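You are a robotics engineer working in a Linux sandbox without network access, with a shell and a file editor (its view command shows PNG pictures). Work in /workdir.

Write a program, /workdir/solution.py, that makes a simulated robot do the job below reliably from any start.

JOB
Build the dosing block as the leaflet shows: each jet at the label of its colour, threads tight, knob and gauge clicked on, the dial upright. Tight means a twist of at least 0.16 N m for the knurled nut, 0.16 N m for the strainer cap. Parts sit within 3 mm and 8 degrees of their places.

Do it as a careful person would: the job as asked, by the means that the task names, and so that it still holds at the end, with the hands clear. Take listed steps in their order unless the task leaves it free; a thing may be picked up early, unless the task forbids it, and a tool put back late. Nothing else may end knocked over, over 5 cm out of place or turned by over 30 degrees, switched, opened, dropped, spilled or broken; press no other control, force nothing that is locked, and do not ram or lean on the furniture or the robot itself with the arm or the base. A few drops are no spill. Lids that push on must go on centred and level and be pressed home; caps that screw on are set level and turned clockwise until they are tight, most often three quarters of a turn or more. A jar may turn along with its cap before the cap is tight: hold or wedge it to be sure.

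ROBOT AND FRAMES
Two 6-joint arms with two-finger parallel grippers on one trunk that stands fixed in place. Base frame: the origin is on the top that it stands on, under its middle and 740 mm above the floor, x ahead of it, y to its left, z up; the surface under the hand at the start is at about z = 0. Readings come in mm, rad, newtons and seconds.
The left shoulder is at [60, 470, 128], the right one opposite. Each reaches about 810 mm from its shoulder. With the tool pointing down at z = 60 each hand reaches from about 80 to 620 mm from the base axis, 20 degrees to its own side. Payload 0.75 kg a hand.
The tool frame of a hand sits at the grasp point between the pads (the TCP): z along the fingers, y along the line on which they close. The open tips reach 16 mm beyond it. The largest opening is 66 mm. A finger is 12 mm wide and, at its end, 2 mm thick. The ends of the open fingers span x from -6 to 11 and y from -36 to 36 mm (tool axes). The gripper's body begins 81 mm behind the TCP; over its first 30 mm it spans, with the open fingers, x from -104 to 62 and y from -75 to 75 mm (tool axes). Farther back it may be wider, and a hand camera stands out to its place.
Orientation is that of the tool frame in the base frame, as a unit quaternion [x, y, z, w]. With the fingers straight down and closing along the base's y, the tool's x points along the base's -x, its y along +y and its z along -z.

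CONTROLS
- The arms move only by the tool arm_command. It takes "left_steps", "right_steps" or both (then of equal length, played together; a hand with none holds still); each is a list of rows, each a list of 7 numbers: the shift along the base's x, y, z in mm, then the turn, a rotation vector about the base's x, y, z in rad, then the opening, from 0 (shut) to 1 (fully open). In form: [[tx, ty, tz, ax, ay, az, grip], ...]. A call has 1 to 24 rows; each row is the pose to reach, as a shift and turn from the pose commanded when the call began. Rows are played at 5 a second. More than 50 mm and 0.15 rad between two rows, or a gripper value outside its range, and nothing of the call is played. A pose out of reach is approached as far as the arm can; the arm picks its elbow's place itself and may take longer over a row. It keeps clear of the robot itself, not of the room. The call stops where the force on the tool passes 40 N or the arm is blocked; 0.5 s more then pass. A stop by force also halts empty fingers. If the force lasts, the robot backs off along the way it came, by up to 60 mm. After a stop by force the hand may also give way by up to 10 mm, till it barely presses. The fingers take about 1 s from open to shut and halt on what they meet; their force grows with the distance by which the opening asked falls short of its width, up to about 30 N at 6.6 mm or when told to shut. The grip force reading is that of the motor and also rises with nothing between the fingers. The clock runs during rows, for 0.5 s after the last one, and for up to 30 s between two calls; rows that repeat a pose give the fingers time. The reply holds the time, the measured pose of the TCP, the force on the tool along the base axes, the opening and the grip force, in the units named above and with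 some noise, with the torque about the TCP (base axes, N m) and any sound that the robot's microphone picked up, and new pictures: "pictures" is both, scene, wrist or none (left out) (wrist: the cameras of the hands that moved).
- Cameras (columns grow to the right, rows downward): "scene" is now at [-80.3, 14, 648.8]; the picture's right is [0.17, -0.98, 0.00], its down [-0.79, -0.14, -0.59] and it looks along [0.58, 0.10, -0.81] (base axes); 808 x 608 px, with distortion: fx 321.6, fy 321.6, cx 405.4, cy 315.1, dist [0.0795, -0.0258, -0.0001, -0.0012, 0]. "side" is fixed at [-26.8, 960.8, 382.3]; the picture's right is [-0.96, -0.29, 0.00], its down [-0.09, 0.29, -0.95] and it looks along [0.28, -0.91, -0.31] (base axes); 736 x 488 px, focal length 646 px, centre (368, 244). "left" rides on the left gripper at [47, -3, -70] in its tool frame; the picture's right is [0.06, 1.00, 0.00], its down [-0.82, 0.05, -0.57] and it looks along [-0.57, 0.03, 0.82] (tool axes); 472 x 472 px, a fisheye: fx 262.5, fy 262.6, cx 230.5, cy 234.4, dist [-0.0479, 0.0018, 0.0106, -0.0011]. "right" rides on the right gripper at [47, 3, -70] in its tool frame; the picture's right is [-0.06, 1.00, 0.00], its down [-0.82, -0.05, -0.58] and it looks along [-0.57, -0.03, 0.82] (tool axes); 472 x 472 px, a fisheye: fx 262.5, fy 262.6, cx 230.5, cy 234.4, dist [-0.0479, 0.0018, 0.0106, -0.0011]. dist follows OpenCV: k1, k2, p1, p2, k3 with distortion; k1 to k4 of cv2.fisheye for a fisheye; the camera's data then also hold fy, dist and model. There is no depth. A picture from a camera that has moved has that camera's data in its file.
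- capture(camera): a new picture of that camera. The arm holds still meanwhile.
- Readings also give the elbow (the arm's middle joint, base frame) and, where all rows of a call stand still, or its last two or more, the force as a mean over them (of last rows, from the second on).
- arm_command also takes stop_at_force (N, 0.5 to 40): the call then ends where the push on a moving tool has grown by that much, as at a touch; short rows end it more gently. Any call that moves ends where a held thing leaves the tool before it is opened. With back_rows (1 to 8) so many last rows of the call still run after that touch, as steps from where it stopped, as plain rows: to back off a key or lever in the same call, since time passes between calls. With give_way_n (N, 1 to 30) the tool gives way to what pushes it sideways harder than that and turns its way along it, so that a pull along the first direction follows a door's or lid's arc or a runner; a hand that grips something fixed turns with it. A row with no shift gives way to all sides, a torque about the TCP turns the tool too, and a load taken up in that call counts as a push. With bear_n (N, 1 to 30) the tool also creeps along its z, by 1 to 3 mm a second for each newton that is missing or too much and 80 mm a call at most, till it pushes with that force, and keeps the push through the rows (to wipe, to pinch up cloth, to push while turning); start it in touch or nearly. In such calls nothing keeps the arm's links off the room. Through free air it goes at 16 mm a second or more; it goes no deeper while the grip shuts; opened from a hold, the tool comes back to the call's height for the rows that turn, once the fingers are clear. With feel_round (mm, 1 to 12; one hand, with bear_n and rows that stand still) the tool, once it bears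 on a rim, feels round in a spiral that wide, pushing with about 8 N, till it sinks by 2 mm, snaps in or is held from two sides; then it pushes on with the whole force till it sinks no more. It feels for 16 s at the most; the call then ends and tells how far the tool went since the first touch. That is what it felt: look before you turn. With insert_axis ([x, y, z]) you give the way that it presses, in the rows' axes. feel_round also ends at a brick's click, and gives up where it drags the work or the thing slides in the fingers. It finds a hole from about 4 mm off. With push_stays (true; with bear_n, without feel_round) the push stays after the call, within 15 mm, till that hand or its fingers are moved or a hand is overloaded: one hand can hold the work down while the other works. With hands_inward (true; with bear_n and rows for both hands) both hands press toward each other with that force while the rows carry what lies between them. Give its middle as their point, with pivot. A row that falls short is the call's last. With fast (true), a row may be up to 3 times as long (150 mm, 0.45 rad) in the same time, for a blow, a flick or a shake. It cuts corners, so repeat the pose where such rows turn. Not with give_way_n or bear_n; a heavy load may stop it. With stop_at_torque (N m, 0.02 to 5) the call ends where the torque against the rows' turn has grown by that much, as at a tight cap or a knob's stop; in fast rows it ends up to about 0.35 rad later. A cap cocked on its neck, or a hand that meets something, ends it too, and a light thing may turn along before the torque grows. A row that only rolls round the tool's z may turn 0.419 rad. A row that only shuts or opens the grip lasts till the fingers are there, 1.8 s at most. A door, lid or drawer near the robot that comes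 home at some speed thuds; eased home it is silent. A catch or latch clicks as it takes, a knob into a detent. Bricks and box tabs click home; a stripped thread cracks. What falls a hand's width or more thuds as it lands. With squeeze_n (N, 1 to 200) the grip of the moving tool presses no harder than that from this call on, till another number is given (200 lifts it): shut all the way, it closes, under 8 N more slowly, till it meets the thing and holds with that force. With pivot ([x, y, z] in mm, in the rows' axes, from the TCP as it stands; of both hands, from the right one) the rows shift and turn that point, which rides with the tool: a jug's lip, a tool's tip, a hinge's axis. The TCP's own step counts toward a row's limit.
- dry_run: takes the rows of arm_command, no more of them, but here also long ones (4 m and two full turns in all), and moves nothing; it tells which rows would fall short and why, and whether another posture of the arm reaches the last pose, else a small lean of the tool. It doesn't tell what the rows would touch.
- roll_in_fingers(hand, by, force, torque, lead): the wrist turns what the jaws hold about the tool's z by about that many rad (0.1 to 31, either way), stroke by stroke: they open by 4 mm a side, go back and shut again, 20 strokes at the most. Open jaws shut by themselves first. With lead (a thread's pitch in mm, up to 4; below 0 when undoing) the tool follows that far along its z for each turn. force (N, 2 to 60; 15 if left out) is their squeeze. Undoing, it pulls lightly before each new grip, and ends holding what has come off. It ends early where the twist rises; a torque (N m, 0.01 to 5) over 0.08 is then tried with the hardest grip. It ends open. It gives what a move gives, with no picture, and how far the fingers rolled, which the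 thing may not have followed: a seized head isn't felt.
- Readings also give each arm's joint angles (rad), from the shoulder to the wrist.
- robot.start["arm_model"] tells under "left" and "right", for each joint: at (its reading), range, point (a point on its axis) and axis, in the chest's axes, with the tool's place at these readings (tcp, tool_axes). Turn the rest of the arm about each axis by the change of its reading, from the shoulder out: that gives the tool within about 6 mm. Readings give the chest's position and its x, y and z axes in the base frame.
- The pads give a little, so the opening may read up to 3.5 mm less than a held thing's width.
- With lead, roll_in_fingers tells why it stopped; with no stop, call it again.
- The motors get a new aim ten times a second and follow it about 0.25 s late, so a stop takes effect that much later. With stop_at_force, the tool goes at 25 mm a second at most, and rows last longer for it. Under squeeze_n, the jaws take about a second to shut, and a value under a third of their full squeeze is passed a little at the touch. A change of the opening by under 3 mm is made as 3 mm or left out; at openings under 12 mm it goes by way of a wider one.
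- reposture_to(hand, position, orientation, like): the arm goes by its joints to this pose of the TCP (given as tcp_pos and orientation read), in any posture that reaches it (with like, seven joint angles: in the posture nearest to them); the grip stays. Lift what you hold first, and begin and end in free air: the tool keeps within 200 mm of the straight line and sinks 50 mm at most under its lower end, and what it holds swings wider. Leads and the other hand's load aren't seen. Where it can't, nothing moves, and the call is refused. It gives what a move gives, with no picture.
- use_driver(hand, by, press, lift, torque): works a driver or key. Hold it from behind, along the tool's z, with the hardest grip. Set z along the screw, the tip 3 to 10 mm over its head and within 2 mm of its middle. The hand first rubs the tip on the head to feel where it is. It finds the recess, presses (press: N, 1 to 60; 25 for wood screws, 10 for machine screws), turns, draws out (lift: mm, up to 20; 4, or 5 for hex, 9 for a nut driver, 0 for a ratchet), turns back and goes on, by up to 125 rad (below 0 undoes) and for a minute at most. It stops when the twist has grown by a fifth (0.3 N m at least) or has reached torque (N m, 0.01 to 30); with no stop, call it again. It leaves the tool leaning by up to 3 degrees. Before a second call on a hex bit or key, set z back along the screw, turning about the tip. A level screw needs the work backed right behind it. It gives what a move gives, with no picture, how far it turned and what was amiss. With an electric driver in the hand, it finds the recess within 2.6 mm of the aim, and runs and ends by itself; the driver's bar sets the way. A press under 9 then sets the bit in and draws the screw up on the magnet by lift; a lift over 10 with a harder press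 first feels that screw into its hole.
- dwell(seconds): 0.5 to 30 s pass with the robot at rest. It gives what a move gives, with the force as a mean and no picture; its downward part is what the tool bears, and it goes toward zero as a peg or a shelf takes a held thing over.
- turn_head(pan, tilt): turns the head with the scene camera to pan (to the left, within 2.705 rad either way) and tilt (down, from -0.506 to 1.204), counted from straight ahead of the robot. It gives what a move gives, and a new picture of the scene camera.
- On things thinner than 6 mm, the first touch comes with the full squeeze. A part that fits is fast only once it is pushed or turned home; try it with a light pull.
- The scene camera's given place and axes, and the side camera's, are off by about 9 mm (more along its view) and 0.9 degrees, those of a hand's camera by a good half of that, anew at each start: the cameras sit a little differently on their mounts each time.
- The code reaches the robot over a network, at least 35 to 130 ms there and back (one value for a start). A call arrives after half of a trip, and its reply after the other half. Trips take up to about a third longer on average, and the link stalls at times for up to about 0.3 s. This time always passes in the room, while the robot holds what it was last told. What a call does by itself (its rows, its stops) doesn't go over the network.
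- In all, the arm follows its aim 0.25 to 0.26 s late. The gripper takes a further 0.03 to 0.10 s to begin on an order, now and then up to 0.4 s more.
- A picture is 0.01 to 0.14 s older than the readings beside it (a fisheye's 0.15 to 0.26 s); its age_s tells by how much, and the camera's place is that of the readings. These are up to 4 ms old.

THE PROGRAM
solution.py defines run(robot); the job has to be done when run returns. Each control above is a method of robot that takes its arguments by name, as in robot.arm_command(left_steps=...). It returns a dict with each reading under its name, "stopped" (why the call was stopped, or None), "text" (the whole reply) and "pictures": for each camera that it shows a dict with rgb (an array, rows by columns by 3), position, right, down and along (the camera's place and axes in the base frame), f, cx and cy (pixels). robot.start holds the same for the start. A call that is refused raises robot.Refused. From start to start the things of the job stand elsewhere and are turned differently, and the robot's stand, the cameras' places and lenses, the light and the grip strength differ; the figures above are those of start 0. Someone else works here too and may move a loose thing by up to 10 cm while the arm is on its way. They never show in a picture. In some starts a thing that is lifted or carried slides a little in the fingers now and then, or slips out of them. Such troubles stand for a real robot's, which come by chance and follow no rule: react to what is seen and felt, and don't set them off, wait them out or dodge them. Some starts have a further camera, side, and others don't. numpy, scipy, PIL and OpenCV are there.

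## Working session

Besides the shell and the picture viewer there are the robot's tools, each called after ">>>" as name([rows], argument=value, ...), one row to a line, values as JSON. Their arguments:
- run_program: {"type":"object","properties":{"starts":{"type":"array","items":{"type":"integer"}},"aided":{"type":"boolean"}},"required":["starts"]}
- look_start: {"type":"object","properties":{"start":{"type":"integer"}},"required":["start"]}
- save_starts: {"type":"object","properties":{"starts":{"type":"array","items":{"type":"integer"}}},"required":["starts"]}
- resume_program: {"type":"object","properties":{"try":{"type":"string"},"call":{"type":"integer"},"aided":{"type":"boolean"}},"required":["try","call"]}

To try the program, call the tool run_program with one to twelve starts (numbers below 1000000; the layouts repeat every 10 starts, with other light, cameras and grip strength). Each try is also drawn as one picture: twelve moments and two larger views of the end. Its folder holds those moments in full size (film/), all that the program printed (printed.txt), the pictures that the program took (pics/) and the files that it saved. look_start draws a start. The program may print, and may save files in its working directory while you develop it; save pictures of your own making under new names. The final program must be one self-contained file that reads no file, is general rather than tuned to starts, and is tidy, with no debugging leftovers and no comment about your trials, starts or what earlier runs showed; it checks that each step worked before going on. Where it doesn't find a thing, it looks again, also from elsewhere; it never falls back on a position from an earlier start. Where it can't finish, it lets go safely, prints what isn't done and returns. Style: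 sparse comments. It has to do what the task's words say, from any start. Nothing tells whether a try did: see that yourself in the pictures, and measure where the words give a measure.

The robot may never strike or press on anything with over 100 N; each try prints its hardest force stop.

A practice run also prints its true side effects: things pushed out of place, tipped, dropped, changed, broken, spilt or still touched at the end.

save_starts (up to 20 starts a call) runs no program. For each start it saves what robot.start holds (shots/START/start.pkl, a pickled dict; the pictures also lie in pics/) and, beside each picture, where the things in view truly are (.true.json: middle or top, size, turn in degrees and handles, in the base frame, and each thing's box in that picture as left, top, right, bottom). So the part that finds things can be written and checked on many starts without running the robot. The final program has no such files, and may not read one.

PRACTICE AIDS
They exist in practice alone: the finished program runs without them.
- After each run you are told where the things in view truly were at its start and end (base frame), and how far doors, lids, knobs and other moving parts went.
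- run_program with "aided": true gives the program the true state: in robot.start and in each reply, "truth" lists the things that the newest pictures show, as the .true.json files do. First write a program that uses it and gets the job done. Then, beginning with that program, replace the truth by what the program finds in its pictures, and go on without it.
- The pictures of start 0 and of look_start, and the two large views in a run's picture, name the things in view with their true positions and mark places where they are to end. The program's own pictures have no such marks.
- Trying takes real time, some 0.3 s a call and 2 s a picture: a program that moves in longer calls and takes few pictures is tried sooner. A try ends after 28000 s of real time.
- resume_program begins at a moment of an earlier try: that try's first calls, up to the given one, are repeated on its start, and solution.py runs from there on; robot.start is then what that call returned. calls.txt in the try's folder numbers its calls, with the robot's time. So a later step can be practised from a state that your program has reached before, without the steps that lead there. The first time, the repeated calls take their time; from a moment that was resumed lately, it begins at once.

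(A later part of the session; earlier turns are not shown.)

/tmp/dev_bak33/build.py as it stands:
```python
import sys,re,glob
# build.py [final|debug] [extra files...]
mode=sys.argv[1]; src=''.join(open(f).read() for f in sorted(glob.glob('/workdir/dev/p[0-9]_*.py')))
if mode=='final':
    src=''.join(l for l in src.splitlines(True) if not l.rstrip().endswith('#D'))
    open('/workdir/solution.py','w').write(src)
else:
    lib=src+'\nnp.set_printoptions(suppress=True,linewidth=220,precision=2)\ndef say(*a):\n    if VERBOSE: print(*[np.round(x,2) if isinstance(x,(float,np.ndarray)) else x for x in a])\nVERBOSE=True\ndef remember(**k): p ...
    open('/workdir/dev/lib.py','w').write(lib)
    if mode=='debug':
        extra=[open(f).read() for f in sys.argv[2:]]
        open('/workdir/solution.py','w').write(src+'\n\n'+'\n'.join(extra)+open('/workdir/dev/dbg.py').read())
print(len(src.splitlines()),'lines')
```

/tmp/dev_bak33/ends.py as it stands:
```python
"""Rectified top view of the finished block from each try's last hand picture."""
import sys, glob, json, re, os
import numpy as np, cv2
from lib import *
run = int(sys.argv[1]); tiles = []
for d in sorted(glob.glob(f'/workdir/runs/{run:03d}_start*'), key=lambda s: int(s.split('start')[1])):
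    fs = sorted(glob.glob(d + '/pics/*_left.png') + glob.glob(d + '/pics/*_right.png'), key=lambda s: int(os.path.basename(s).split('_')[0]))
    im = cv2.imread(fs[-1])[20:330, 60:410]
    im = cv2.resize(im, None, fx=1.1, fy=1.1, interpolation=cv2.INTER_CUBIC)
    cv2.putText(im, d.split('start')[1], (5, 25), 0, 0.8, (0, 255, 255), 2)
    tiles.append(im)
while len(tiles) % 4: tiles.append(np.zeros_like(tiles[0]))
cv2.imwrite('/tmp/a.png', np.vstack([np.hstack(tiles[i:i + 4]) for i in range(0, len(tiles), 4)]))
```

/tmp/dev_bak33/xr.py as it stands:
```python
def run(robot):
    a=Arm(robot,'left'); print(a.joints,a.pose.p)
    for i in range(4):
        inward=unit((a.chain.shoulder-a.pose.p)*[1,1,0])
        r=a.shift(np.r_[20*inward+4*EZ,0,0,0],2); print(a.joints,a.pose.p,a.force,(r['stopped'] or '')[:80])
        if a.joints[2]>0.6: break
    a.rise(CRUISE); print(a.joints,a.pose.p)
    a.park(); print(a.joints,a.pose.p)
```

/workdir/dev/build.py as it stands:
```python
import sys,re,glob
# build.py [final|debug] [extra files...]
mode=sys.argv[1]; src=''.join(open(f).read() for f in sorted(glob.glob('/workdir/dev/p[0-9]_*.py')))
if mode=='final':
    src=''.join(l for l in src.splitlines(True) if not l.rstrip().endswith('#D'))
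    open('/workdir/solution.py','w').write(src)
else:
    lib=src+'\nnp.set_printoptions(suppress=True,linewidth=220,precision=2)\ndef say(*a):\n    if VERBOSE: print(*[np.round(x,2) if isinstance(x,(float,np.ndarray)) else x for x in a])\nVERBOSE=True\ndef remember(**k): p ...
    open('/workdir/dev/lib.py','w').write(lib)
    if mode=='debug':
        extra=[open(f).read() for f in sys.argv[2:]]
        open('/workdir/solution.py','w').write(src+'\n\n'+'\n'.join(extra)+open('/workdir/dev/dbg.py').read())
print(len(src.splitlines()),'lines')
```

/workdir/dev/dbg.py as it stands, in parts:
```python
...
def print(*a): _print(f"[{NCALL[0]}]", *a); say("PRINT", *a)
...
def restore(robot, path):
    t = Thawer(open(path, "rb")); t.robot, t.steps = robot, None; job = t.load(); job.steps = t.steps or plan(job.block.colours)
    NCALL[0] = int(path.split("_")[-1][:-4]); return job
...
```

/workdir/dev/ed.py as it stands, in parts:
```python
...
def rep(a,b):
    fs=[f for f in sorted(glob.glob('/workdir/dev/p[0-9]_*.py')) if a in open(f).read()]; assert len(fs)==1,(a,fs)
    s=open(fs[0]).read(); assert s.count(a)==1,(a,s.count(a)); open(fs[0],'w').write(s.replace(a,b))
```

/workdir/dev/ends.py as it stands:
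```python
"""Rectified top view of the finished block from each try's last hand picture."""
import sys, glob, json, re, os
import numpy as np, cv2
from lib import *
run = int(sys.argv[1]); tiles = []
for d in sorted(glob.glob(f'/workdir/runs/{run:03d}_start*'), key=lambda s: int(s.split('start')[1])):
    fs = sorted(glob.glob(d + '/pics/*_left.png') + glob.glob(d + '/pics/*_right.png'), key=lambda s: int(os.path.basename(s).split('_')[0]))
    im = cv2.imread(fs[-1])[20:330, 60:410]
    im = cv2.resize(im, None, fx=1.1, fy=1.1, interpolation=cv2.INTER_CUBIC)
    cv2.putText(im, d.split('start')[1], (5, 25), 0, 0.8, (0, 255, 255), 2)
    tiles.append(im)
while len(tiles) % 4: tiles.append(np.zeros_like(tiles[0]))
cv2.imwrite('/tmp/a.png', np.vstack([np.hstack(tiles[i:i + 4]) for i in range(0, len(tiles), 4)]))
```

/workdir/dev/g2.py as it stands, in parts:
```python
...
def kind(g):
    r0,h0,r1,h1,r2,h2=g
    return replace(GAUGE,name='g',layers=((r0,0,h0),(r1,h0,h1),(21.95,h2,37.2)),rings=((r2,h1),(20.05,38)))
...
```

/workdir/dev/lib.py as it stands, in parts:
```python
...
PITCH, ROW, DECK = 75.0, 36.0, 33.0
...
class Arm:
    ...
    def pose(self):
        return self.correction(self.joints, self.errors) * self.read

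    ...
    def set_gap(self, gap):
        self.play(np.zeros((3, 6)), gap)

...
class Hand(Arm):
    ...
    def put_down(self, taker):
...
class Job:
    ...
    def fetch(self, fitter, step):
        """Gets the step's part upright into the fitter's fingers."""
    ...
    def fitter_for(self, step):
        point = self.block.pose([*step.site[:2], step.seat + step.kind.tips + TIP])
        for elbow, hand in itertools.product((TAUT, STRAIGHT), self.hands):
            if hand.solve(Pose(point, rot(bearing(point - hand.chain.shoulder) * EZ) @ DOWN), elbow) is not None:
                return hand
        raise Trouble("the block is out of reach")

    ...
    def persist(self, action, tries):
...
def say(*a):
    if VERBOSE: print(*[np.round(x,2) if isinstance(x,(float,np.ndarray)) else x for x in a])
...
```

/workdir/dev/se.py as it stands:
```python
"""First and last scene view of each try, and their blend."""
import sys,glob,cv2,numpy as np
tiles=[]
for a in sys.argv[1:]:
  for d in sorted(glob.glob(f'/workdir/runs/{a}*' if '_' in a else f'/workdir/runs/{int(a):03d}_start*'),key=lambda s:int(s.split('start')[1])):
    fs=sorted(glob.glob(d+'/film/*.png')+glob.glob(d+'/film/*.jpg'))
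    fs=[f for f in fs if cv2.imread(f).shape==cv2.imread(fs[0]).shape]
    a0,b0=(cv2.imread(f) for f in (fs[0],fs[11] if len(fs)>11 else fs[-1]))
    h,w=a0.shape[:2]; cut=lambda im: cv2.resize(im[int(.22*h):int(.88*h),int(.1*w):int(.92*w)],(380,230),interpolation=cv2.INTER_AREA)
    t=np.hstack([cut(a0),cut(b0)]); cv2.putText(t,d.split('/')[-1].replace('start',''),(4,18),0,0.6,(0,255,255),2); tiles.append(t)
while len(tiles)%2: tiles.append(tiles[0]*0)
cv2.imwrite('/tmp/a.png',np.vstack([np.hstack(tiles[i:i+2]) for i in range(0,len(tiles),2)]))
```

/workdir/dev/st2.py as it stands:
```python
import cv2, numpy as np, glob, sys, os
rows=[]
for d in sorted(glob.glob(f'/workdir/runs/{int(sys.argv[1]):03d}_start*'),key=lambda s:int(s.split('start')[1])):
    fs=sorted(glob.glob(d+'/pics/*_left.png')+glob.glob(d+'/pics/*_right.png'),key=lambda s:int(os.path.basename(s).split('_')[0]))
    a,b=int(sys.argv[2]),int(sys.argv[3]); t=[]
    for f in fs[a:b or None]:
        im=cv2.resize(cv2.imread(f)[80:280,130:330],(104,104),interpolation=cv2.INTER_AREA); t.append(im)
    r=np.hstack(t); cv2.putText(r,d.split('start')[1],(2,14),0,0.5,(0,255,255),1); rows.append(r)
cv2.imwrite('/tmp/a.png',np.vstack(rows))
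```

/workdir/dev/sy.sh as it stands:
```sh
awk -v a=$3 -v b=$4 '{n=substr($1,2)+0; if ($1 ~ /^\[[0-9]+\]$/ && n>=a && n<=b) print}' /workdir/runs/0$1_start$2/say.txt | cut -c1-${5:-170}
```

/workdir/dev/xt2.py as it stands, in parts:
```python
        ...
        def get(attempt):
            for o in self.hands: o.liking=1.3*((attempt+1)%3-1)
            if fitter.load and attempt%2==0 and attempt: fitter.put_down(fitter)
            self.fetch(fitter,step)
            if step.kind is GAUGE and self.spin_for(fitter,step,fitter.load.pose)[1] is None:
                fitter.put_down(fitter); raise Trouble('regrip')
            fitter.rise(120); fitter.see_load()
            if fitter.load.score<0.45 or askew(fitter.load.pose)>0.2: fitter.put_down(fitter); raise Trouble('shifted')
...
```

View /tmp/a.png

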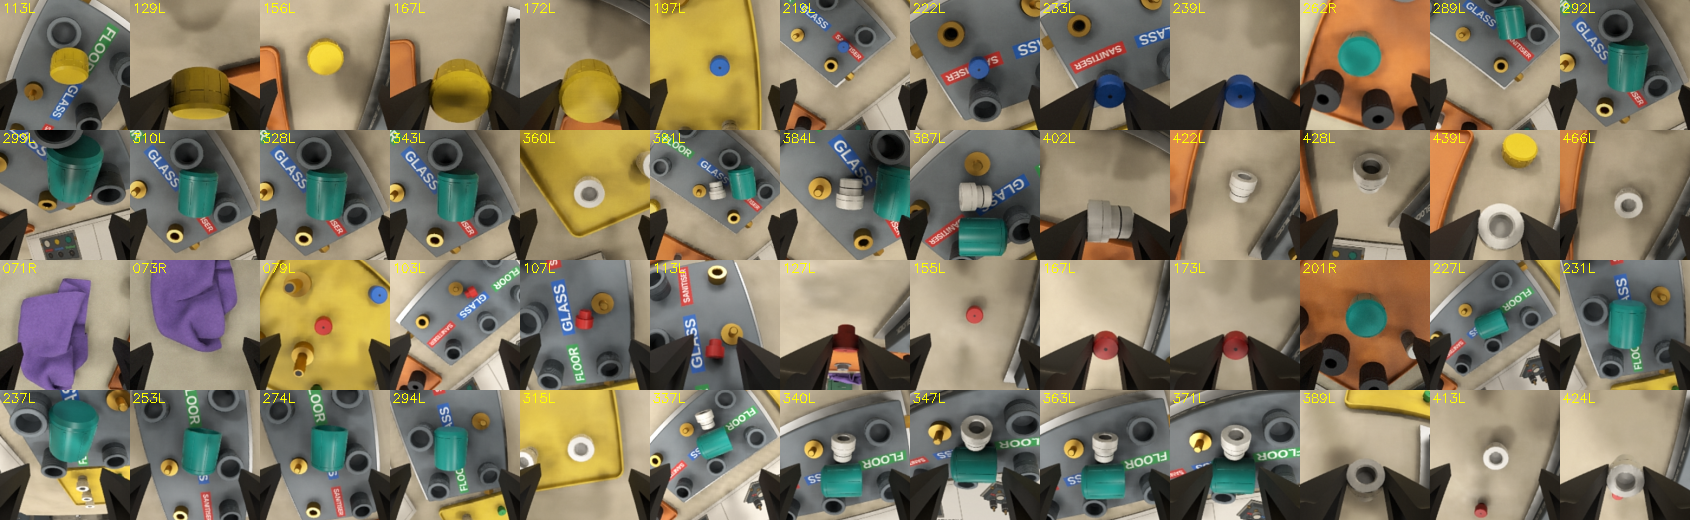

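```bash
cd /workdir/dev; cat res.sh; echo ---; cat xr.py; echo ---; ls ../runs/056_start171/*.pkl ../runs/056_start174/*.pkl; grep -n "short" p*.py
```

```text
# res.sh TRYDIR CALL [extra]
cd /workdir/dev
cat > xr.py <<F
SAVE=True
def run(robot):
    job=restore(robot,"$(ls -d /workdir/runs/$1*)/state_$2.pkl")
    ${3:-job.work()}
F
python build.py debug xr.py
---
SAVE=False
LOUD=1
def run(robot):
    job=restore(robot,"/workdir/runs/041_start65/state_628.pkl")
    job.bench.misses.clear()
    step=[s for s in job.steps if 'red' in s.kind.name][0]; hand=job.fitter_for(step)
    job.persist(lambda a:job.fetch(hand,step),6); print('GOT',hand.gap); hand.put_down(hand)
---
../runs/056_start171/log.pkl
../runs/056_start171/state_187.pkl
../runs/056_start171/state_293.pkl
../runs/056_start171/state_428.pkl
../runs/056_start171/state_587.pkl
../runs/056_start171/state_77.pkl
../runs/056_start174/log.pkl
../runs/056_start174/state_181.pkl
../runs/056_start174/state_243.pkl
../runs/056_start174/state_333.pkl
../runs/056_start174/state_472.pkl
../runs/056_start174/state_80.pkl
p1_vision.py:63:    """The shortest rotation from one direction to another."""
p2_arm.py:184:        return "fall short" not in self.robot.dry_run(**{self.side + "_steps": rows})["text"]
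p2_arm.py:201:        """Lowers the tool in shortening steps and steers the given point of it by the readings.
p4_job.py:318:        short = self.pose.p[2] - tool.p[2]
p4_job.py:319:        if short < 5:
p4_job.py:321:        say("gripped", self.gap, held.p, "short", short)  #D
p4_job.py:322:        if short >= 5 or not -3.5 < self.gap + kind.give - width < 1.2:
```

```bash
cd /workdir/dev; export OMP_NUM_THREADS=1 OPENBLAS_NUM_THREADS=1; mkdir -p bak56; cp p?_*.py bak56/; cat ed.py; python - <<'E'
from ed import rep
rep('''        short = self.pose.p[2] - tool.p[2]
        if short < 5:
            self.set_gap(0)
        say("gripped", self.gap, held.p, "short", short)  #D
        if short >= 5 or not -3.5 < self.gap + kind.give - width < 1.2:''',
'''        propped = thing.lowest > DECK / 2 and thing.pose.tilt > 0.2  # on the block, a finger may rest on a port
        deep = self.pose.p[2] - tool.p[2] < (0.9 * kind.radius if propped else 5)
        if deep:
            self.set_gap(0)
        say("gripped", self.gap, held.p, "short", self.pose.p[2] - tool.p[2])  #D
        if not deep or not -3.5 - 2 * propped < self.gap + kind.give - width < 1.2:''')
E
cat > xr.py <<'E'
SAVE=False
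LOUD=1
def run(robot):
    import os
    here=os.environ.get('X','')
    p=np.array(robot.start['left_tcp_pos'])
    job=restore(robot,"/workdir/runs/056_start171/state_187.pkl" if PICK==171 else "/workdir/runs/056_start174/state_243.pkl")
    step=[s for s in job.steps if 'cap' in s.kind.name][0]; hand=job.fitter_for(step)
    job.persist(lambda a:job.fetch(hand,step),6); print('GOT',hand.gap); hand.put_down(hand)
E
echo "PICK=174" > xp.py; python build.py debug xp.py xr.py
```

```text
import glob
def rep(a,b):
    fs=[f for f in sorted(glob.glob('/workdir/dev/p[0-9]_*.py')) if a in open(f).read()]; assert len(fs)==1,(a,fs)
    s=open(fs[0]).read(); assert s.count(a)==1,(a,s.count(a)); open(fs[0],'w').write(s.replace(a,b))
1938 lines
```

>>> resume_program(try="056_start174", call=243, aided=true)

```text
start 174: the program ran to its end; ended at 503 s after 87 calls; force stops 0; side effects: none; picture: runs/057_start174/film.png
truly, at the start (base frame, mm): dosing block middle [281.0, 112.0, 30.0], turned -3.0 degrees; check valve middle [405.0, 417.0, 17.0], turned -90.0 degrees; green jet middle [330.0, 293.0, 13.0], turned -90.0 degrees; hose tail middle [240.0, 398.0, 26.0], turned -37.0 degrees; check valve middle [405.0, 355.0, 17.0], turned -90.0 degrees; blue jet middle [316.0, 421.0, 13.0], turned -38.0 degrees; hose tail middle [171.0, 253.0, 22.0], turned 124.0 degrees; check valve middle [405.0, 293.0, 17.0], turned -90.0 degrees; red jet middle [299.0, 330.0, 13.0], turned -50.0 degrees; hose tail middle [180.0, 347.0, 22.0], turned 78.0 degrees; mesh strainer middle [330.0, -115.0, 24.0], turned -90.0 degrees; knurled nut middle [405.0, -107.0, 23.0], turned -90.0 degrees; knurled nut middle [405.0, -175.0, 23.0], turned -90.0 degrees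; knurled nut middle [405.0, -243.0, 23.0], turned -90.0 degrees; strainer cap middle [345.0, -226.0, 26.0], turned -172.0 degrees; flow knob middle [233.0, -164.0, 15.0], turned -93.0 degrees
truly, at the end (base frame, mm): dosing block middle [281.0, 112.0, 30.0], turned -3.0 degrees; check valve middle [405.0, 417.0, 17.0], turned -90.0 degrees; green jet middle [330.0, 293.0, 13.0], turned -90.0 degrees; hose tail middle [240.0, 398.0, 26.0], turned -37.0 degrees; check valve middle [405.0, 355.0, 17.0], turned -90.0 degrees; blue jet middle [142.0, -76.0, 9.0], turned 141.0 degrees; hose tail middle [171.0, 253.0, 22.0], turned 124.0 degrees; check valve middle [405.0, 293.0, 17.0], turned -90.0 degrees; red jet middle [299.0, 330.0, 13.0], turned -50.0 degrees; hose tail middle [180.0, 347.0, 22.0], turned 78.0 degrees; mesh strainer middle [330.0, -115.0, 24.0], turned -90.0 degrees; knurled nut middle [405.0, -107.0, 23.0], turned -90.0 degrees; knurled nut middle [405.0, -175.0, 23.0], turned -90.0 degrees; knurled nut middle [405.0, -243.0, 23.0], turned -90.0 degrees; strainer cap middle [92.0, 116.0, 22.0], turned 105.0 degrees; flow knob middle [218.0, -20.0, 11.0], turned 68.0 degrees
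[308] GOT 36.8
[330] calls 330 real 83 cpu 9 sim 502.8
```

```bash
cd /workdir/dev; export OMP_NUM_THREADS=1 OPENBLAS_NUM_THREADS=1; sh sy.sh 57 174 240 330 160 | grep -v observed | head -20; echo "PICK=171" > xp.py; python build.py debug xp.py xr.py
```

```text
[253] seen strainer cap [337.05 120.71  51.31] 90.06 0.78 48.96
[258] leaned look 0.59 [-0.9   0.21  1.15] 58.35
[265] gripped 35.9 [-6.58  0.92 30.62] short 12.24
[268] spot [ 87.18 127.12   6.29] [ 0.24 -0.14  0.96] -0.94
[272] held [0.51, 0.62, 0.37, 0.44, 0.45, 0.4, 0.63, 0.29, 0.3] 0.24 [-9.03  0.02 31.08] moved [-2.45  0.02  0.46  1.18 -5.61 -0.  ] axis [ 51.22   0.58 -25.69]
[290] put down [ 85.87 127.35   3.9 ] [13.51 -8.32 55.06]
[297] seen strainer cap [ 92.63 124.24   1.15] 0.36 0.86 0.0
[300] seen strainer cap [ 92.69 123.93   1.03] 0.27 0.88 -0.0
[307] gripped 36.8 [ 0.45 -1.13 32.87] short -0.84
[308] PRINT GOT 36.8
[310] spot [ 92.5  117.28   1.  ] [0. 0. 1.] -1.12
[313] held [0.75, 0.61, 0.33, 0.59, 0.75, 0.73, 0.52, 0.28, 0.3] 0.3 [ 0.07 -0.03 31.85] moved [-0.38 -0.03 -1.02  0.37 -0.29 -0.  ] axis [  0.16   0.37 -57.3 ]
[330] put down [ 92.02 116.94   1.44] [ 0.28  0.22 57.3 ]
[330] PRINT calls 330 real 83 cpu 9 sim 502.8
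1938 lines
```

>>> resume_program(try="056_start171", call=187, aided=true)

```text
start 171: the program ran to its end; ended at 476 s after 146 calls; force stops 0; side effects: none; picture: runs/058_start171/film.png
truly, at the start (base frame, mm): dosing block middle [376.0, 101.0, 30.0], turned -95.0 degrees; check valve middle [405.0, 417.0, 17.0], turned -90.0 degrees; green jet middle [330.0, 293.0, 13.0], turned -90.0 degrees; hose tail middle [237.0, 403.0, 26.0], turned -178.0 degrees; check valve middle [405.0, 355.0, 17.0], turned -90.0 degrees; blue jet middle [305.0, 441.0, 13.0], turned -155.0 degrees; hose tail middle [283.0, 337.0, 26.0], turned 102.0 degrees; check valve middle [405.0, 293.0, 17.0], turned -90.0 degrees; red jet middle [282.0, 381.0, 13.0], turned 159.0 degrees; hose tail middle [225.0, 318.0, 26.0], turned 86.0 degrees; mesh strainer middle [330.0, -115.0, 24.0], turned -90.0 degrees; knurled nut middle [405.0, -107.0, 23.0], turned -90.0 degrees; knurled nut middle [405.0, -175.0, 23.0], turned -90.0 degrees; knurled nut middle [405.0, -243.0, 23.0], turned -90.0 degrees; strainer cap middle [339.0, -180.0, 26.0], turned -19.0 degrees; flow knob middle [185.0, -113.0, 11.0], turned 101.0 degrees
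truly, at the end (base frame, mm): dosing block middle [376.0, 101.0, 30.0], turned -95.0 degrees; check valve middle [405.0, 417.0, 17.0], turned -90.0 degrees; green jet middle [330.0, 293.0, 13.0], turned -90.0 degrees; hose tail middle [237.0, 403.0, 26.0], turned -178.0 degrees; check valve middle [405.0, 355.0, 17.0], turned -90.0 degrees; blue jet middle [305.0, 441.0, 13.0], turned -155.0 degrees; hose tail middle [283.0, 337.0, 26.0], turned 102.0 degrees; check valve middle [405.0, 293.0, 17.0], turned -90.0 degrees; red jet middle [225.0, 47.0, 9.0], turned 5.0 degrees; hose tail middle [225.0, 318.0, 26.0], turned 86.0 degrees; mesh strainer middle [330.0, -115.0, 24.0], turned -90.0 degrees; knurled nut middle [405.0, -107.0, 23.0], turned -90.0 degrees; knurled nut middle [405.0, -175.0, 23.0], turned -90.0 degrees; knurled nut middle [405.0, -243.0, 23.0], turned -90.0 degrees; strainer cap middle [137.0, 77.0, 22.0], turned 124.0 degrees; flow knob middle [185.0, -113.0, 11.0], turned 101.0 degrees
[221] attempt 1: stopped in row 4 (left hand): the held thing left the tool
[312] GOT 36.4
[333] calls 333 real 134 cpu 29 sim 476.2
```

```bash
cd /workdir/dev; export OMP_NUM_THREADS=1 OPENBLAS_NUM_THREADS=1; python build.py final; python lint.py; cp ../solution.py final_59.py; diff final_56.py final_59.py; grep -nE "say\(|remember\(|#D|open\(\"|pickle|truth" ../solution.py
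```

```text
1903 lines
once: []
unused in grasp_for {'held'}
unused in inspect {'held'}
unused in work {None}
long lines []
['open']
1361,1362c1361,1363
<         short = self.pose.p[2] - tool.p[2]
<         if short < 5:
---
>         propped = thing.lowest > DECK / 2 and thing.pose.tilt > 0.2  # on the block, a finger may rest on a port
>         deep = self.pose.p[2] - tool.p[2] < (0.9 * kind.radius if propped else 5)
>         if deep:
1364c1365
<         if short >= 5 or not -3.5 < self.gap + kind.give - width < 1.2:
---
>         if not deep or not -3.5 - 2 * propped < self.gap + kind.give - width < 1.2:
```

>>> run_program(starts=[210,211,212,213,214,215,216,217,218,219])

```text
start 210: the program ran to its end; ended at 1755 s after 1306 calls; force stops 0; side effects: none; picture: runs/059_start210/film.png
truly, at the start (base frame, mm): dosing block middle [315.0, 106.0, 30.0], turned -166.0 degrees; check valve middle [405.0, 417.0, 17.0], turned -90.0 degrees; green jet middle [330.0, 293.0, 13.0], turned -90.0 degrees; hose tail middle [223.0, 487.0, 22.0], turned 121.0 degrees; check valve middle [405.0, 355.0, 17.0], turned -90.0 degrees; blue jet middle [292.0, 442.0, 13.0], turned 66.0 degrees; hose tail middle [161.0, 328.0, 22.0], turned 124.0 degrees; check valve middle [405.0, 293.0, 17.0], turned -90.0 degrees; red jet middle [318.0, 372.0, 13.0], turned 178.0 degrees; hose tail middle [170.0, 262.0, 22.0], turned 39.0 degrees; mesh strainer middle [330.0, -115.0, 24.0], turned -90.0 degrees; knurled nut middle [405.0, -107.0, 23.0], turned -90.0 degrees; knurled nut middle [405.0, -175.0, 23.0], turned -90.0 degrees; knurled nut middle [405.0, -243.0, 23.0], turned -90.0 degrees; strainer cap middle [337.0, -205.0, 26.0], turned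 -4.0 degrees; flow knob middle [227.0, -142.0, 15.0], turned 34.0 degrees
truly, at the end (base frame, mm): dosing block middle [315.0, 106.0, 30.0], turned -166.0 degrees; check valve middle [252.0, 53.0, 59.0], turned 165.0 degrees; green jet middle [397.0, 90.0, 74.0], turned -92.0 degrees; hose tail middle [252.0, 54.0, 94.0], turned -14.0 degrees; check valve middle [324.0, 72.0, 59.0], turned -150.0 degrees; blue jet middle [324.0, 72.0, 74.0], turned 65.0 degrees; hose tail middle [397.0, 91.0, 94.0], turned -163.0 degrees; check valve middle [397.0, 90.0, 59.0], turned -91.0 degrees; red jet middle [252.0, 53.0, 74.0], turned 88.0 degrees; hose tail middle [323.0, 72.0, 94.0], turned 25.0 degrees; mesh strainer middle [380.0, 159.0, 58.0], turned 73.0 degrees; knurled nut middle [324.0, 71.0, 71.0], turned -33.0 degrees; knurled nut middle [251.0, 53.0, 71.0], turned -99.0 degrees; knurled nut middle [397.0, 90.0, 71.0], turned 64.0 degrees; strainer cap middle [379.0, 159.0, 64.0], turned 123.0 degrees; flow knob middle [307.0, 141.0, 49.0], turned -73.0 degrees

start 211: the program ran to its end; ended at 1814 s after 1320 calls; force stops 0; side effects: none; picture: runs/059_start211/film.png
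truly, at the start (base frame, mm): dosing block middle [376.0, 101.0, 30.0], turned -95.0 degrees; check valve middle [405.0, 417.0, 17.0], turned -90.0 degrees; green jet middle [330.0, 293.0, 13.0], turned -90.0 degrees; hose tail middle [237.0, 403.0, 26.0], turned -178.0 degrees; check valve middle [405.0, 355.0, 17.0], turned -90.0 degrees; blue jet middle [305.0, 441.0, 13.0], turned -155.0 degrees; hose tail middle [283.0, 337.0, 26.0], turned 102.0 degrees; check valve middle [405.0, 293.0, 17.0], turned -90.0 degrees; red jet middle [282.0, 381.0, 13.0], turned 159.0 degrees; hose tail middle [225.0, 318.0, 26.0], turned 86.0 degrees; mesh strainer middle [330.0, -115.0, 24.0], turned -90.0 degrees; knurled nut middle [405.0, -107.0, 23.0], turned -90.0 degrees; knurled nut middle [405.0, -175.0, 23.0], turned -90.0 degrees; knurled nut middle [405.0, -243.0, 23.0], turned -90.0 degrees; strainer cap middle [339.0, -180.0, 26.0], turned -19.0 degrees; flow knob middle [185.0, -113.0, 11.0], turned 101.0 degrees
truly, at the end (base frame, mm): dosing block middle [376.0, 101.0, 30.0], turned -95.0 degrees; check valve middle [406.0, 23.0, 59.0], turned -156.0 degrees; green jet middle [418.0, 172.0, 74.0], turned -21.0 degrees; hose tail middle [412.0, 98.0, 94.0], turned -169.0 degrees; check valve middle [418.0, 172.0, 59.0], turned -34.0 degrees; blue jet middle [412.0, 98.0, 74.0], turned -87.0 degrees; hose tail middle [418.0, 173.0, 94.0], turned 171.0 degrees; check valve middle [412.0, 98.0, 59.0], turned -69.0 degrees; red jet middle [406.0, 23.0, 74.0], turned 154.0 degrees; hose tail middle [405.0, 23.0, 94.0], turned 65.0 degrees; mesh strainer middle [347.0, 179.0, 58.0], turned 96.0 degrees; knurled nut middle [406.0, 23.0, 71.0], turned -55.0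 degrees; knurled nut middle [412.0, 98.0, 71.0], turned 20.0 degrees; knurled nut middle [418.0, 173.0, 71.0], turned 17.0 degrees; strainer cap middle [347.0, 179.0, 64.0], turned -109.0 degrees; flow knob middle [340.0, 104.0, 49.0], turned 95.0 degrees

start 212: the program ran to its end; ended at 2072 s after 1389 calls; force stops 0; side effects: none; picture: runs/059_start212/film.png
truly, at the start (base frame, mm): dosing block middle [307.0, 100.0, 30.0], turned -163.0 degrees; check valve middle [405.0, 417.0, 17.0], turned -90.0 degrees; green jet middle [330.0, 293.0, 13.0], turned -90.0 degrees; hose tail middle [300.0, 398.0, 26.0], turned -173.0 degrees; check valve middle [405.0, 355.0, 17.0], turned -90.0 degrees; blue jet middle [276.0, 487.0, 9.0], turned -107.0 degrees; hose tail middle [182.0, 244.0, 22.0], turned -142.0 degrees; check valve middle [405.0, 293.0, 17.0], turned -90.0 degrees; red jet middle [330.0, 355.0, 13.0], turned -90.0 degrees; hose tail middle [167.0, 348.0, 22.0], turned 13.0 degrees; mesh strainer middle [330.0, -115.0, 24.0], turned -90.0 degrees; knurled nut middle [405.0, -107.0, 23.0], turned -90.0 degrees; knurled nut middle [405.0, -175.0, 23.0], turned -90.0 degrees; knurled nut middle [405.0, -243.0, 23.0], turned -90.0 degrees; strainer cap middle [322.0, -202.0, 26.0], turned -104.0 degrees; flow knob middle [259.0, -155.0, 15.0], turned 25.0 degrees
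truly, at the end (base frame, mm): dosing block middle [307.0, 100.0, 30.0], turned -163.0 degrees; check valve middle [389.0, 87.0, 59.0], turned -103.0 degrees; green jet middle [389.0, 87.0, 74.0], turned -72.0 degrees; hose tail middle [245.0, 44.0, 94.0], turned 83.0 degrees; check valve middle [317.0, 65.0, 59.0], turned -148.0 degrees; blue jet middle [317.0, 66.0, 74.0], turned 179.0 degrees; hose tail middle [317.0, 66.0, 94.0], turned -156.0 degrees; check valve middle [246.0, 44.0, 59.0], turned 159.0 degrees; red jet middle [246.0, 44.0, 74.0], turned 146.0 degrees; hose tail middle [388.0, 87.0, 94.0], turned -167.0 degrees; mesh strainer middle [368.0, 156.0, 58.0], turned 76.0 degrees; knurled nut middle [317.0, 65.0, 71.0], turned -32.0 degrees; knurled nut middle [245.0, 44.0, 71.0], turned -78.0 degrees; knurled nut middle [389.0, 87.0, 71.0], turned 43.0 degrees; strainer cap middle [368.0, 156.0, 64.0], turned 26.0 degrees; flow knob middle [296.0, 134.0, 49.0], turned -153.0 degrees

start 213: the program ran to its end; ended at 1803 s after 1308 calls; force stops 0; side effects: none; picture: runs/059_start213/film.png
truly, at the start (base frame, mm): dosing block middle [357.0, 150.0, 30.0], turned -85.0 degrees; check valve middle [405.0, 467.0, 17.0], turned -90.0 degrees; green jet middle [330.0, 343.0, 13.0], turned -90.0 degrees; hose tail middle [278.0, 457.0, 26.0], turned 103.0 degrees; check valve middle [405.0, 405.0, 17.0], turned -90.0 degrees; blue jet middle [330.0, 467.0, 13.0], turned -90.0 degrees; hose tail middle [176.0, 299.0, 22.0], turned 102.0 degrees; check valve middle [405.0, 343.0, 17.0], turned -90.0 degrees; red jet middle [327.0, 426.0, 13.0], turned -134.0 degrees; hose tail middle [287.0, 356.0, 26.0], turned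 25.0 degrees; mesh strainer middle [330.0, -65.0, 24.0], turned -90.0 degrees; knurled nut middle [405.0, -57.0, 23.0], turned -90.0 degrees; knurled nut middle [405.0, -125.0, 23.0], turned -90.0 degrees; knurled nut middle [405.0, -193.0, 23.0], turned -90.0 degrees; strainer cap middle [345.0, -254.0, 22.0], turned 130.0 degrees; flow knob middle [173.0, -22.0, 11.0], turned 9.0 degrees
truly, at the end (base frame, mm): dosing block middle [357.0, 150.0, 30.0], turned -85.0 degrees; check valve middle [393.0, 154.0, 59.0], turned -85.0 degrees; green jet middle [387.0, 228.0, 74.0], turned -4.0 degrees; hose tail middle [400.0, 79.0, 94.0], turned 63.0 degrees; check valve middle [387.0, 228.0, 59.0], turned -13.0 degrees; blue jet middle [393.0, 154.0, 74.0], turned -69.0 degrees; hose tail middle [393.0, 154.0, 94.0], turned 152.0 degrees; check valve middle [400.0, 79.0, 59.0], turned 113.0 degrees; red jet middle [400.0, 79.0, 74.0], turned -158.0 degrees; hose tail middle [387.0, 228.0, 94.0], turned 120.0 degrees; mesh strainer middle [315.0, 221.0, 58.0], turned -176.0 degrees; knurled nut middle [400.0, 79.0, 71.0], turned 14.0 degrees; knurled nut middle [393.0, 154.0, 71.0], turned 44.0 degrees; knurled nut middle [386.0, 228.0, 71.0], turned 58.0 degrees; strainer cap middle [315.0, 222.0, 64.0], turned 59.0 degrees; flow knob middle [322.0, 147.0, 49.0], turned -89.0 degrees

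start 214: the program ran to its end; ended at 1809 s after 1291 calls; force stops 0; side effects: none; picture: runs/059_start214/film.png
truly, at the start (base frame, mm): dosing block middle [281.0, 112.0, 30.0], turned -3.0 degrees; check valve middle [405.0, 417.0, 17.0], turned -90.0 degrees; green jet middle [330.0, 293.0, 13.0], turned -90.0 degrees; hose tail middle [240.0, 398.0, 26.0], turned -37.0 degrees; check valve middle [405.0, 355.0, 17.0], turned -90.0 degrees; blue jet middle [316.0, 421.0, 13.0], turned -38.0 degrees; hose tail middle [171.0, 253.0, 22.0], turned 124.0 degrees; check valve middle [405.0, 293.0, 17.0], turned -90.0 degrees; red jet middle [299.0, 330.0, 13.0], turned -50.0 degrees; hose tail middle [180.0, 347.0, 22.0], turned 78.0 degrees; mesh strainer middle [330.0, -115.0, 24.0], turned -90.0 degrees; knurled nut middle [405.0, -107.0, 23.0], turned -90.0 degrees; knurled nut middle [405.0, -175.0, 23.0], turned -90.0 degrees; knurled nut middle [405.0, -243.0, 23.0], turned -90.0 degrees; strainer cap middle [345.0, -226.0, 26.0], turned -172.0 degrees; flow knob middle [233.0, -164.0, 15.0], turned -93.0 degrees
truly, at the end (base frame, mm): dosing block middle [282.0, 112.0, 30.0], turned -3.0 degrees; check valve middle [209.0, 152.0, 59.0], turned 62.0 degrees; green jet middle [209.0, 152.0, 74.0], turned 101.0 degrees; hose tail middle [358.0, 143.0, 94.0], turned 15.0 degrees; check valve middle [359.0, 143.0, 59.0], turned -53.0 degrees; blue jet middle [284.0, 147.0, 74.0], turned -26.0 degrees; hose tail middle [210.0, 152.0, 94.0], turned -13.0 degrees; check valve middle [284.0, 148.0, 59.0], turned 6.0 degrees; red jet middle [358.0, 143.0, 74.0], turned 6.0 degrees; hose tail middle [283.0, 147.0, 94.0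], turned -119.0 degrees; mesh strainer middle [205.0, 80.0, 58.0], turned -168.0 degrees; knurled nut middle [209.0, 152.0, 71.0], turned 155.0 degrees; knurled nut middle [358.0, 143.0, 71.0], turned 51.0 degrees; knurled nut middle [284.0, 148.0, 71.0], turned 75.0 degrees; strainer cap middle [205.0, 80.0, 64.0], turned 144.0 degrees; flow knob middle [279.0, 76.0, 49.0], turned 175.0 degrees

start 215: the program ran to its end; ended at 1917 s after 1326 calls; force stops 0; side effects: none; picture: runs/059_start215/film.png
truly, at the start (base frame, mm): dosing block middle [331.0, 98.0, 30.0], turned -173.0 degrees; check valve middle [404.0, 466.0, 17.0], turned -90.0 degrees; green jet middle [328.0, 343.0, 13.0], turned -90.0 degrees; hose tail middle [254.0, 482.0, 26.0], turned 21.0 degrees; check valve middle [404.0, 404.0, 17.0], turned -91.0 degrees; blue jet middle [330.0, 486.0, 13.0], turned -172.0 degrees; hose tail middle [165.0, 349.0, 22.0], turned 52.0 degrees; check valve middle [403.0, 342.0, 17.0], turned -91.0 degrees; red jet middle [292.0, 398.0, 13.0], turned 37.0 degrees; hose tail middle [248.0, 400.0, 26.0], turned -24.0 degrees; mesh strainer middle [330.0, -65.0, 24.0], turned -90.0 degrees; knurled nut middle [405.0, -57.0, 23.0], turned -90.0 degrees; knurled nut middle [405.0, -125.0, 23.0], turned -90.0 degrees; knurled nut middle [405.0, -193.0, 23.0], turned -90.0 degrees; strainer cap middle [289.0, -262.0, 22.0], turned 105.0 degrees; flow knob middle [175.0, -97.0, 11.0], turned 57.0 degrees
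truly, at the end (base frame, mm): dosing block middle [331.0, 99.0, 30.0], turned -173.0 degrees; check valve middle [335.0, 64.0, 59.0], turned -174.0 degrees; green jet middle [410.0, 73.0, 74.0], turned -100.0 degrees; hose tail middle [335.0, 64.0, 94.0], turned -76.0 degrees; check valve middle [410.0, 73.0, 59.0], turned -119.0 degrees; blue jet middle [335.0, 64.0, 74.0], turned -114.0 degrees; hose tail middle [409.0, 72.0, 94.0], turned -135.0 degrees; check valve middle [261.0, 54.0, 59.0], turned 171.0 degrees; red jet middle [261.0, 54.0, 74.0], turned -74.0 degrees; hose tail middle [261.0, 55.0, 94.0], turned -134.0 degrees; mesh strainer middle [401.0, 144.0, 58.0], turned -52.0 degrees; knurled nut middle [261.0, 54.0, 71.0], turned 150.0 degrees; knurled nut middle [335.0, 63.0, 71.0], turned -45.0 degrees; knurled nut middle [410.0, 73.0, 71.0], turned 16.0 degrees; strainer cap middle [401.0, 144.0, 64.0], turned 134.0 degrees; flow knob middle [326.0, 135.0, 49.0], turned -87.0 degrees
attempt 1: the fingers did not close cleanly on the knurled nut

start 216: the program ran to its end; ended at 1722 s after 1302 calls; force stops 0; side effects: none; picture: runs/059_start216/film.png
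truly, at the start (base frame, mm): dosing block middle [273.0, 91.0, 30.0], turned 177.0 degrees; check valve middle [405.0, 417.0, 17.0], turned -90.0 degrees; green jet middle [330.0, 293.0, 13.0], turned -90.0 degrees; hose tail middle [271.0, 383.0, 26.0], turned -166.0 degrees; check valve middle [405.0, 355.0, 17.0], turned -90.0 degrees; blue jet middle [277.0, 481.0, 9.0], turned 145.0 degrees; hose tail middle [180.0, 309.0, 22.0], turned -112.0 degrees; check valve middle [405.0, 293.0, 17.0], turned -90.0 degrees; red jet middle [310.0, 356.0, 13.0], turned 167.0 degrees; hose tail middle [232.0, 292.0, 26.0], turned -143.0 degrees; mesh strainer middle [330.0, -115.0, 24.0], turned -90.0 degrees; knurled nut middle [405.0, -107.0, 23.0], turned -90.0 degrees; knurled nut middle [405.0, -175.0, 23.0], turned -90.0 degrees; knurled nut middle [405.0, -243.0, 23.0], turned -90.0 degrees; strainer cap middle [330.0, -225.0, 26.0], turned -90.0 degrees; flow knob middle [163.0, -161.0, 11.0], turned 164.0 degrees
truly, at the end (base frame, mm): dosing block middle [273.0, 91.0, 30.0], turned 177.0 degrees; check valve middle [345.0, 51.0, 59.0], turned -124.0 degrees; green jet middle [345.0, 51.0, 74.0], turned -94.0 degrees; hose tail middle [197.0, 59.0, 94.0], turned 87.0 degrees; check valve middle [196.0, 59.0, 59.0], turned 148.0 degrees; blue jet middle [271.0, 56.0, 74.0], turned -10.0 degrees; hose tail middle [345.0, 51.0, 94.0], turned -84.0 degrees; check valve middle [271.0, 55.0, 59.0], turned -169.0 degrees; red jet middle [197.0, 59.0, 74.0], turned 46.0 degrees; hose tail middle [271.0, 55.0, 94.0], turned 170.0 degrees; mesh strainer middle [350.0, 122.0, 58.0], turned 12.0 degrees; knurled nut middle [346.0, 51.0, 71.0], turned 5.0 degrees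; knurled nut middle [271.0, 55.0, 71.0], turned -56.0 degrees; knurled nut middle [196.0, 59.0, 71.0], turned -117.0 degrees; strainer cap middle [350.0, 123.0, 64.0], turned 21.0 degrees; flow knob middle [275.0, 127.0, 49.0], turned -49.0 degrees

start 217: the program ran to its end; ended at 1952 s after 1383 calls; force stops 0; side effects: none; picture: runs/059_start217/film.png
truly, at the start (base frame, mm): dosing block middle [335.0, 78.0, 30.0], turned -86.0 degrees; check valve middle [405.0, 417.0, 17.0], turned -90.0 degrees; green jet middle [330.0, 293.0, 13.0], turned -90.0 degrees; hose tail middle [322.0, 490.0, 22.0], turned 171.0 degrees; check valve middle [405.0, 355.0, 17.0], turned -90.0 degrees; blue jet middle [285.0, 484.0, 9.0], turned -1.0 degrees; hose tail middle [189.0, 317.0, 22.0], turned 14.0 degrees; check valve middle [405.0, 293.0, 17.0], turned -90.0 degrees; red jet middle [304.0, 353.0, 13.0], turned 73.0 degrees; hose tail middle [255.0, 293.0, 26.0], turned -90.0 degrees; mesh strainer middle [330.0, -115.0, 24.0], turned -90.0 degrees; knurled nut middle [405.0, -107.0, 23.0], turned -90.0 degrees; knurled nut middle [405.0, -175.0, 23.0], turned -90.0 degrees; knurled nut middle [405.0, -243.0, 23.0], turned -90.0 degrees; strainer cap middle [348.0, -169.0, 26.0], turned -170.0 degrees; flow knob middle [160.0, -157.0, 11.0], turned -144.0 degrees
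truly, at the end (base frame, mm): dosing block middle [335.0, 78.0, 30.0], turned -86.0 degrees; check valve middle [377.0, 6.0, 59.0], turned -130.0 degrees; green jet middle [365.0, 155.0, 74.0], turned -67.0 degrees; hose tail middle [372.0, 81.0, 94.0], turned 175.0 degrees; check valve middle [371.0, 81.0, 59.0], turned -70.0 degrees; blue jet middle [371.0, 81.0, 74.0], turned -142.0 degrees; hose tail middle [377.0, 6.0, 94.0], turned 3.0 degrees; check valve middle [365.0, 156.0, 59.0], turned -7.0 degrees; red jet middle [377.0, 6.0, 74.0], turned 49.0 degrees; hose tail middle [365.0, 155.0, 94.0], turned 19.0 degrees; mesh strainer middle [294.0, 150.0, 58.0], turned 169.0 degrees; knurled nut middle [377.0, 6.0, 71.0], turned -47.0 degrees; knurled nut middle [371.0, 81.0, 71.0], turned 11.0 degrees; knurled nut middle [366.0, 156.0, 71.0], turned 12.0 degrees; strainer cap middle [294.0, 150.0, 64.0], turned 81.0 degrees; flow knob middle [300.0, 75.0, 49.0], turned 116.0 degrees

start 218: the program ran to its end; ended at 1808 s after 1353 calls; force stops 0; side effects: none; picture: runs/059_start218/film.png
truly, at the start (base frame, mm): dosing block middle [346.0, 94.0, 30.0], turned -94.0 degrees; check valve middle [405.0, 417.0, 17.0], turned -90.0 degrees; green jet middle [330.0, 293.0, 13.0], turned -90.0 degrees; hose tail middle [226.0, 473.0, 22.0], turned 104.0 degrees; check valve middle [405.0, 355.0, 17.0], turned -90.0 degrees; blue jet middle [281.0, 494.0, 9.0], turned 56.0 degrees; hose tail middle [165.0, 293.0, 22.0], turned -27.0 degrees; check valve middle [405.0, 293.0, 17.0], turned -90.0 degrees; red jet middle [277.0, 402.0, 13.0], turned -84.0 degrees; hose tail middle [191.0, 343.0, 22.0], turned 73.0 degrees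; mesh strainer middle [330.0, -115.0, 24.0], turned -90.0 degrees; knurled nut middle [405.0, -107.0, 23.0], turned -90.0 degrees; knurled nut middle [405.0, -175.0, 23.0], turned -90.0 degrees; knurled nut middle [405.0, -243.0, 23.0], turned -90.0 degrees; strainer cap middle [93.0, -224.0, 22.0], turned 78.0 degrees; flow knob middle [179.0, -109.0, 11.0], turned 154.0 degrees
truly, at the end (base frame, mm): dosing block middle [345.0, 95.0, 30.0], turned -94.0 degrees; check valve middle [376.0, 18.0, 59.0], turned -142.0 degrees; green jet middle [385.0, 167.0, 74.0], turned -90.0 degrees; hose tail middle [381.0, 93.0, 94.0], turned -76.0 degrees; check valve middle [381.0, 92.0, 59.0], turned -94.0 degrees; blue jet middle [380.0, 93.0, 74.0], turned 37.0 degrees; hose tail middle [385.0, 167.0, 94.0], turned 76.0 degrees; check valve middle [385.0, 167.0, 59.0], turned -18.0 degrees; red jet middle [377.0, 18.0, 74.0], turned -129.0 degrees; hose tail middle [377.0, 18.0, 94.0], turned 51.0 degrees; mesh strainer middle [314.0, 172.0, 58.0], turned 100.0 degrees; knurled nut middle [385.0, 167.0, 71.0], turned 3.0 degrees; knurled nut middle [376.0, 18.0, 71.0], turned -41.0 degrees; knurled nut middle [381.0, 93.0, 71.0], turned 4.0 degrees; strainer cap middle [314.0, 172.0, 64.0], turned -61.0 degrees; flow knob middle [309.0, 97.0, 49.0], turned 106.0 degrees

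start 219: the program ran to its end; ended at 1742 s after 1264 calls; force stops 0; side effects: none; picture: runs/059_start219/film.png
truly, at the start (base frame, mm): dosing block middle [301.0, 109.0, 30.0], turned 6.0 degrees; check valve middle [405.0, 417.0, 17.0], turned -90.0 degrees; green jet middle [330.0, 293.0, 13.0], turned -90.0 degrees; hose tail middle [190.0, 461.0, 22.0], turned -71.0 degrees; check valve middle [405.0, 355.0, 17.0], turned -90.0 degrees; blue jet middle [319.0, 450.0, 13.0], turned 54.0 degrees; hose tail middle [173.0, 352.0, 22.0], turned -101.0 degrees; check valve middle [405.0, 293.0, 17.0], turned -90.0 degrees; red jet middle [330.0, 355.0, 13.0], turned -90.0 degrees; hose tail middle [162.0, 304.0, 22.0], turned 169.0 degrees; mesh strainer middle [330.0, -115.0, 24.0], turned -90.0 degrees; knurled nut middle [405.0, -107.0, 23.0], turned -90.0 degrees; knurled nut middle [405.0, -175.0, 23.0], turned -90.0 degrees; knurled nut middle [405.0, -243.0, 23.0], turned -90.0 degrees; strainer cap middle [110.0, -205.0, 22.0], turned 110.0 degrees; flow knob middle [151.0, -101.0, 11.0], turned 87.0 degrees
truly, at the end (base frame, mm): dosing block middle [301.0, 109.0, 30.0], turned 7.0 degrees; check valve middle [222.0, 136.0, 59.0], turned 104.0 degrees; green jet middle [222.0, 136.0, 74.0], turned 110.0 degrees; hose tail middle [297.0, 144.0, 94.0], turned 4.0 degrees; check valve middle [371.0, 154.0, 59.0], turned -37.0 degrees; blue jet middle [297.0, 145.0, 74.0], turned -148.0 degrees; hose tail middle [371.0, 154.0, 94.0], turned -174.0 degrees; check valve middle [297.0, 145.0, 59.0], turned 8.0 degrees; red jet middle [372.0, 153.0, 74.0], turned -38.0 degrees; hose tail middle [223.0, 136.0, 94.0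], turned 27.0 degrees; mesh strainer middle [231.0, 64.0, 58.0], turned -128.0 degrees; knurled nut middle [371.0, 154.0, 71.0], turned 43.0 degrees; knurled nut middle [222.0, 136.0, 71.0], turned -172.0 degrees; knurled nut middle [297.0, 145.0, 71.0], turned -162.0 degrees; strainer cap middle [231.0, 65.0, 64.0], turned 42.0 degrees; flow knob middle [305.0, 74.0, 49.0], turned 78.0 degrees
```

```bash
cd /workdir/dev; export OMP_NUM_THREADS=1 OPENBLAS_NUM_THREADS=1; cmp ../solution.py final_59.py && echo same
timeout 200 python ends.py 59 | tail -12; cp /tmp/a.png /tmp/ends.png
timeout 200 python se.py 059 | tail -12; cp /tmp/a.png /tmp/se.png
timeout 200 python st2.py 59 -33 -16 | tail -3; cp /tmp/a.png /tmp/st.png
for s in 210 211 212 213 214 215 216 217 218 219; do echo "$s pics $(ls ../runs/059_start$s/pics/*.png | wc -l) printed: $(cat ../runs/059_start$s/printed.txt | tr '\n' '|' | cut -c1-200)"; done
```

```text
same
210 pics 111 printed: 
211 pics 108 printed: 
212 pics 128 printed: 
213 pics 110 printed: 
214 pics 110 printed: 
215 pics 111 printed: attempt 1: the fingers did not close cleanly on the knurled nut|
216 pics 107 printed: 
217 pics 125 printed: 
218 pics 127 printed: 
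219 pics 107 printed: 
```

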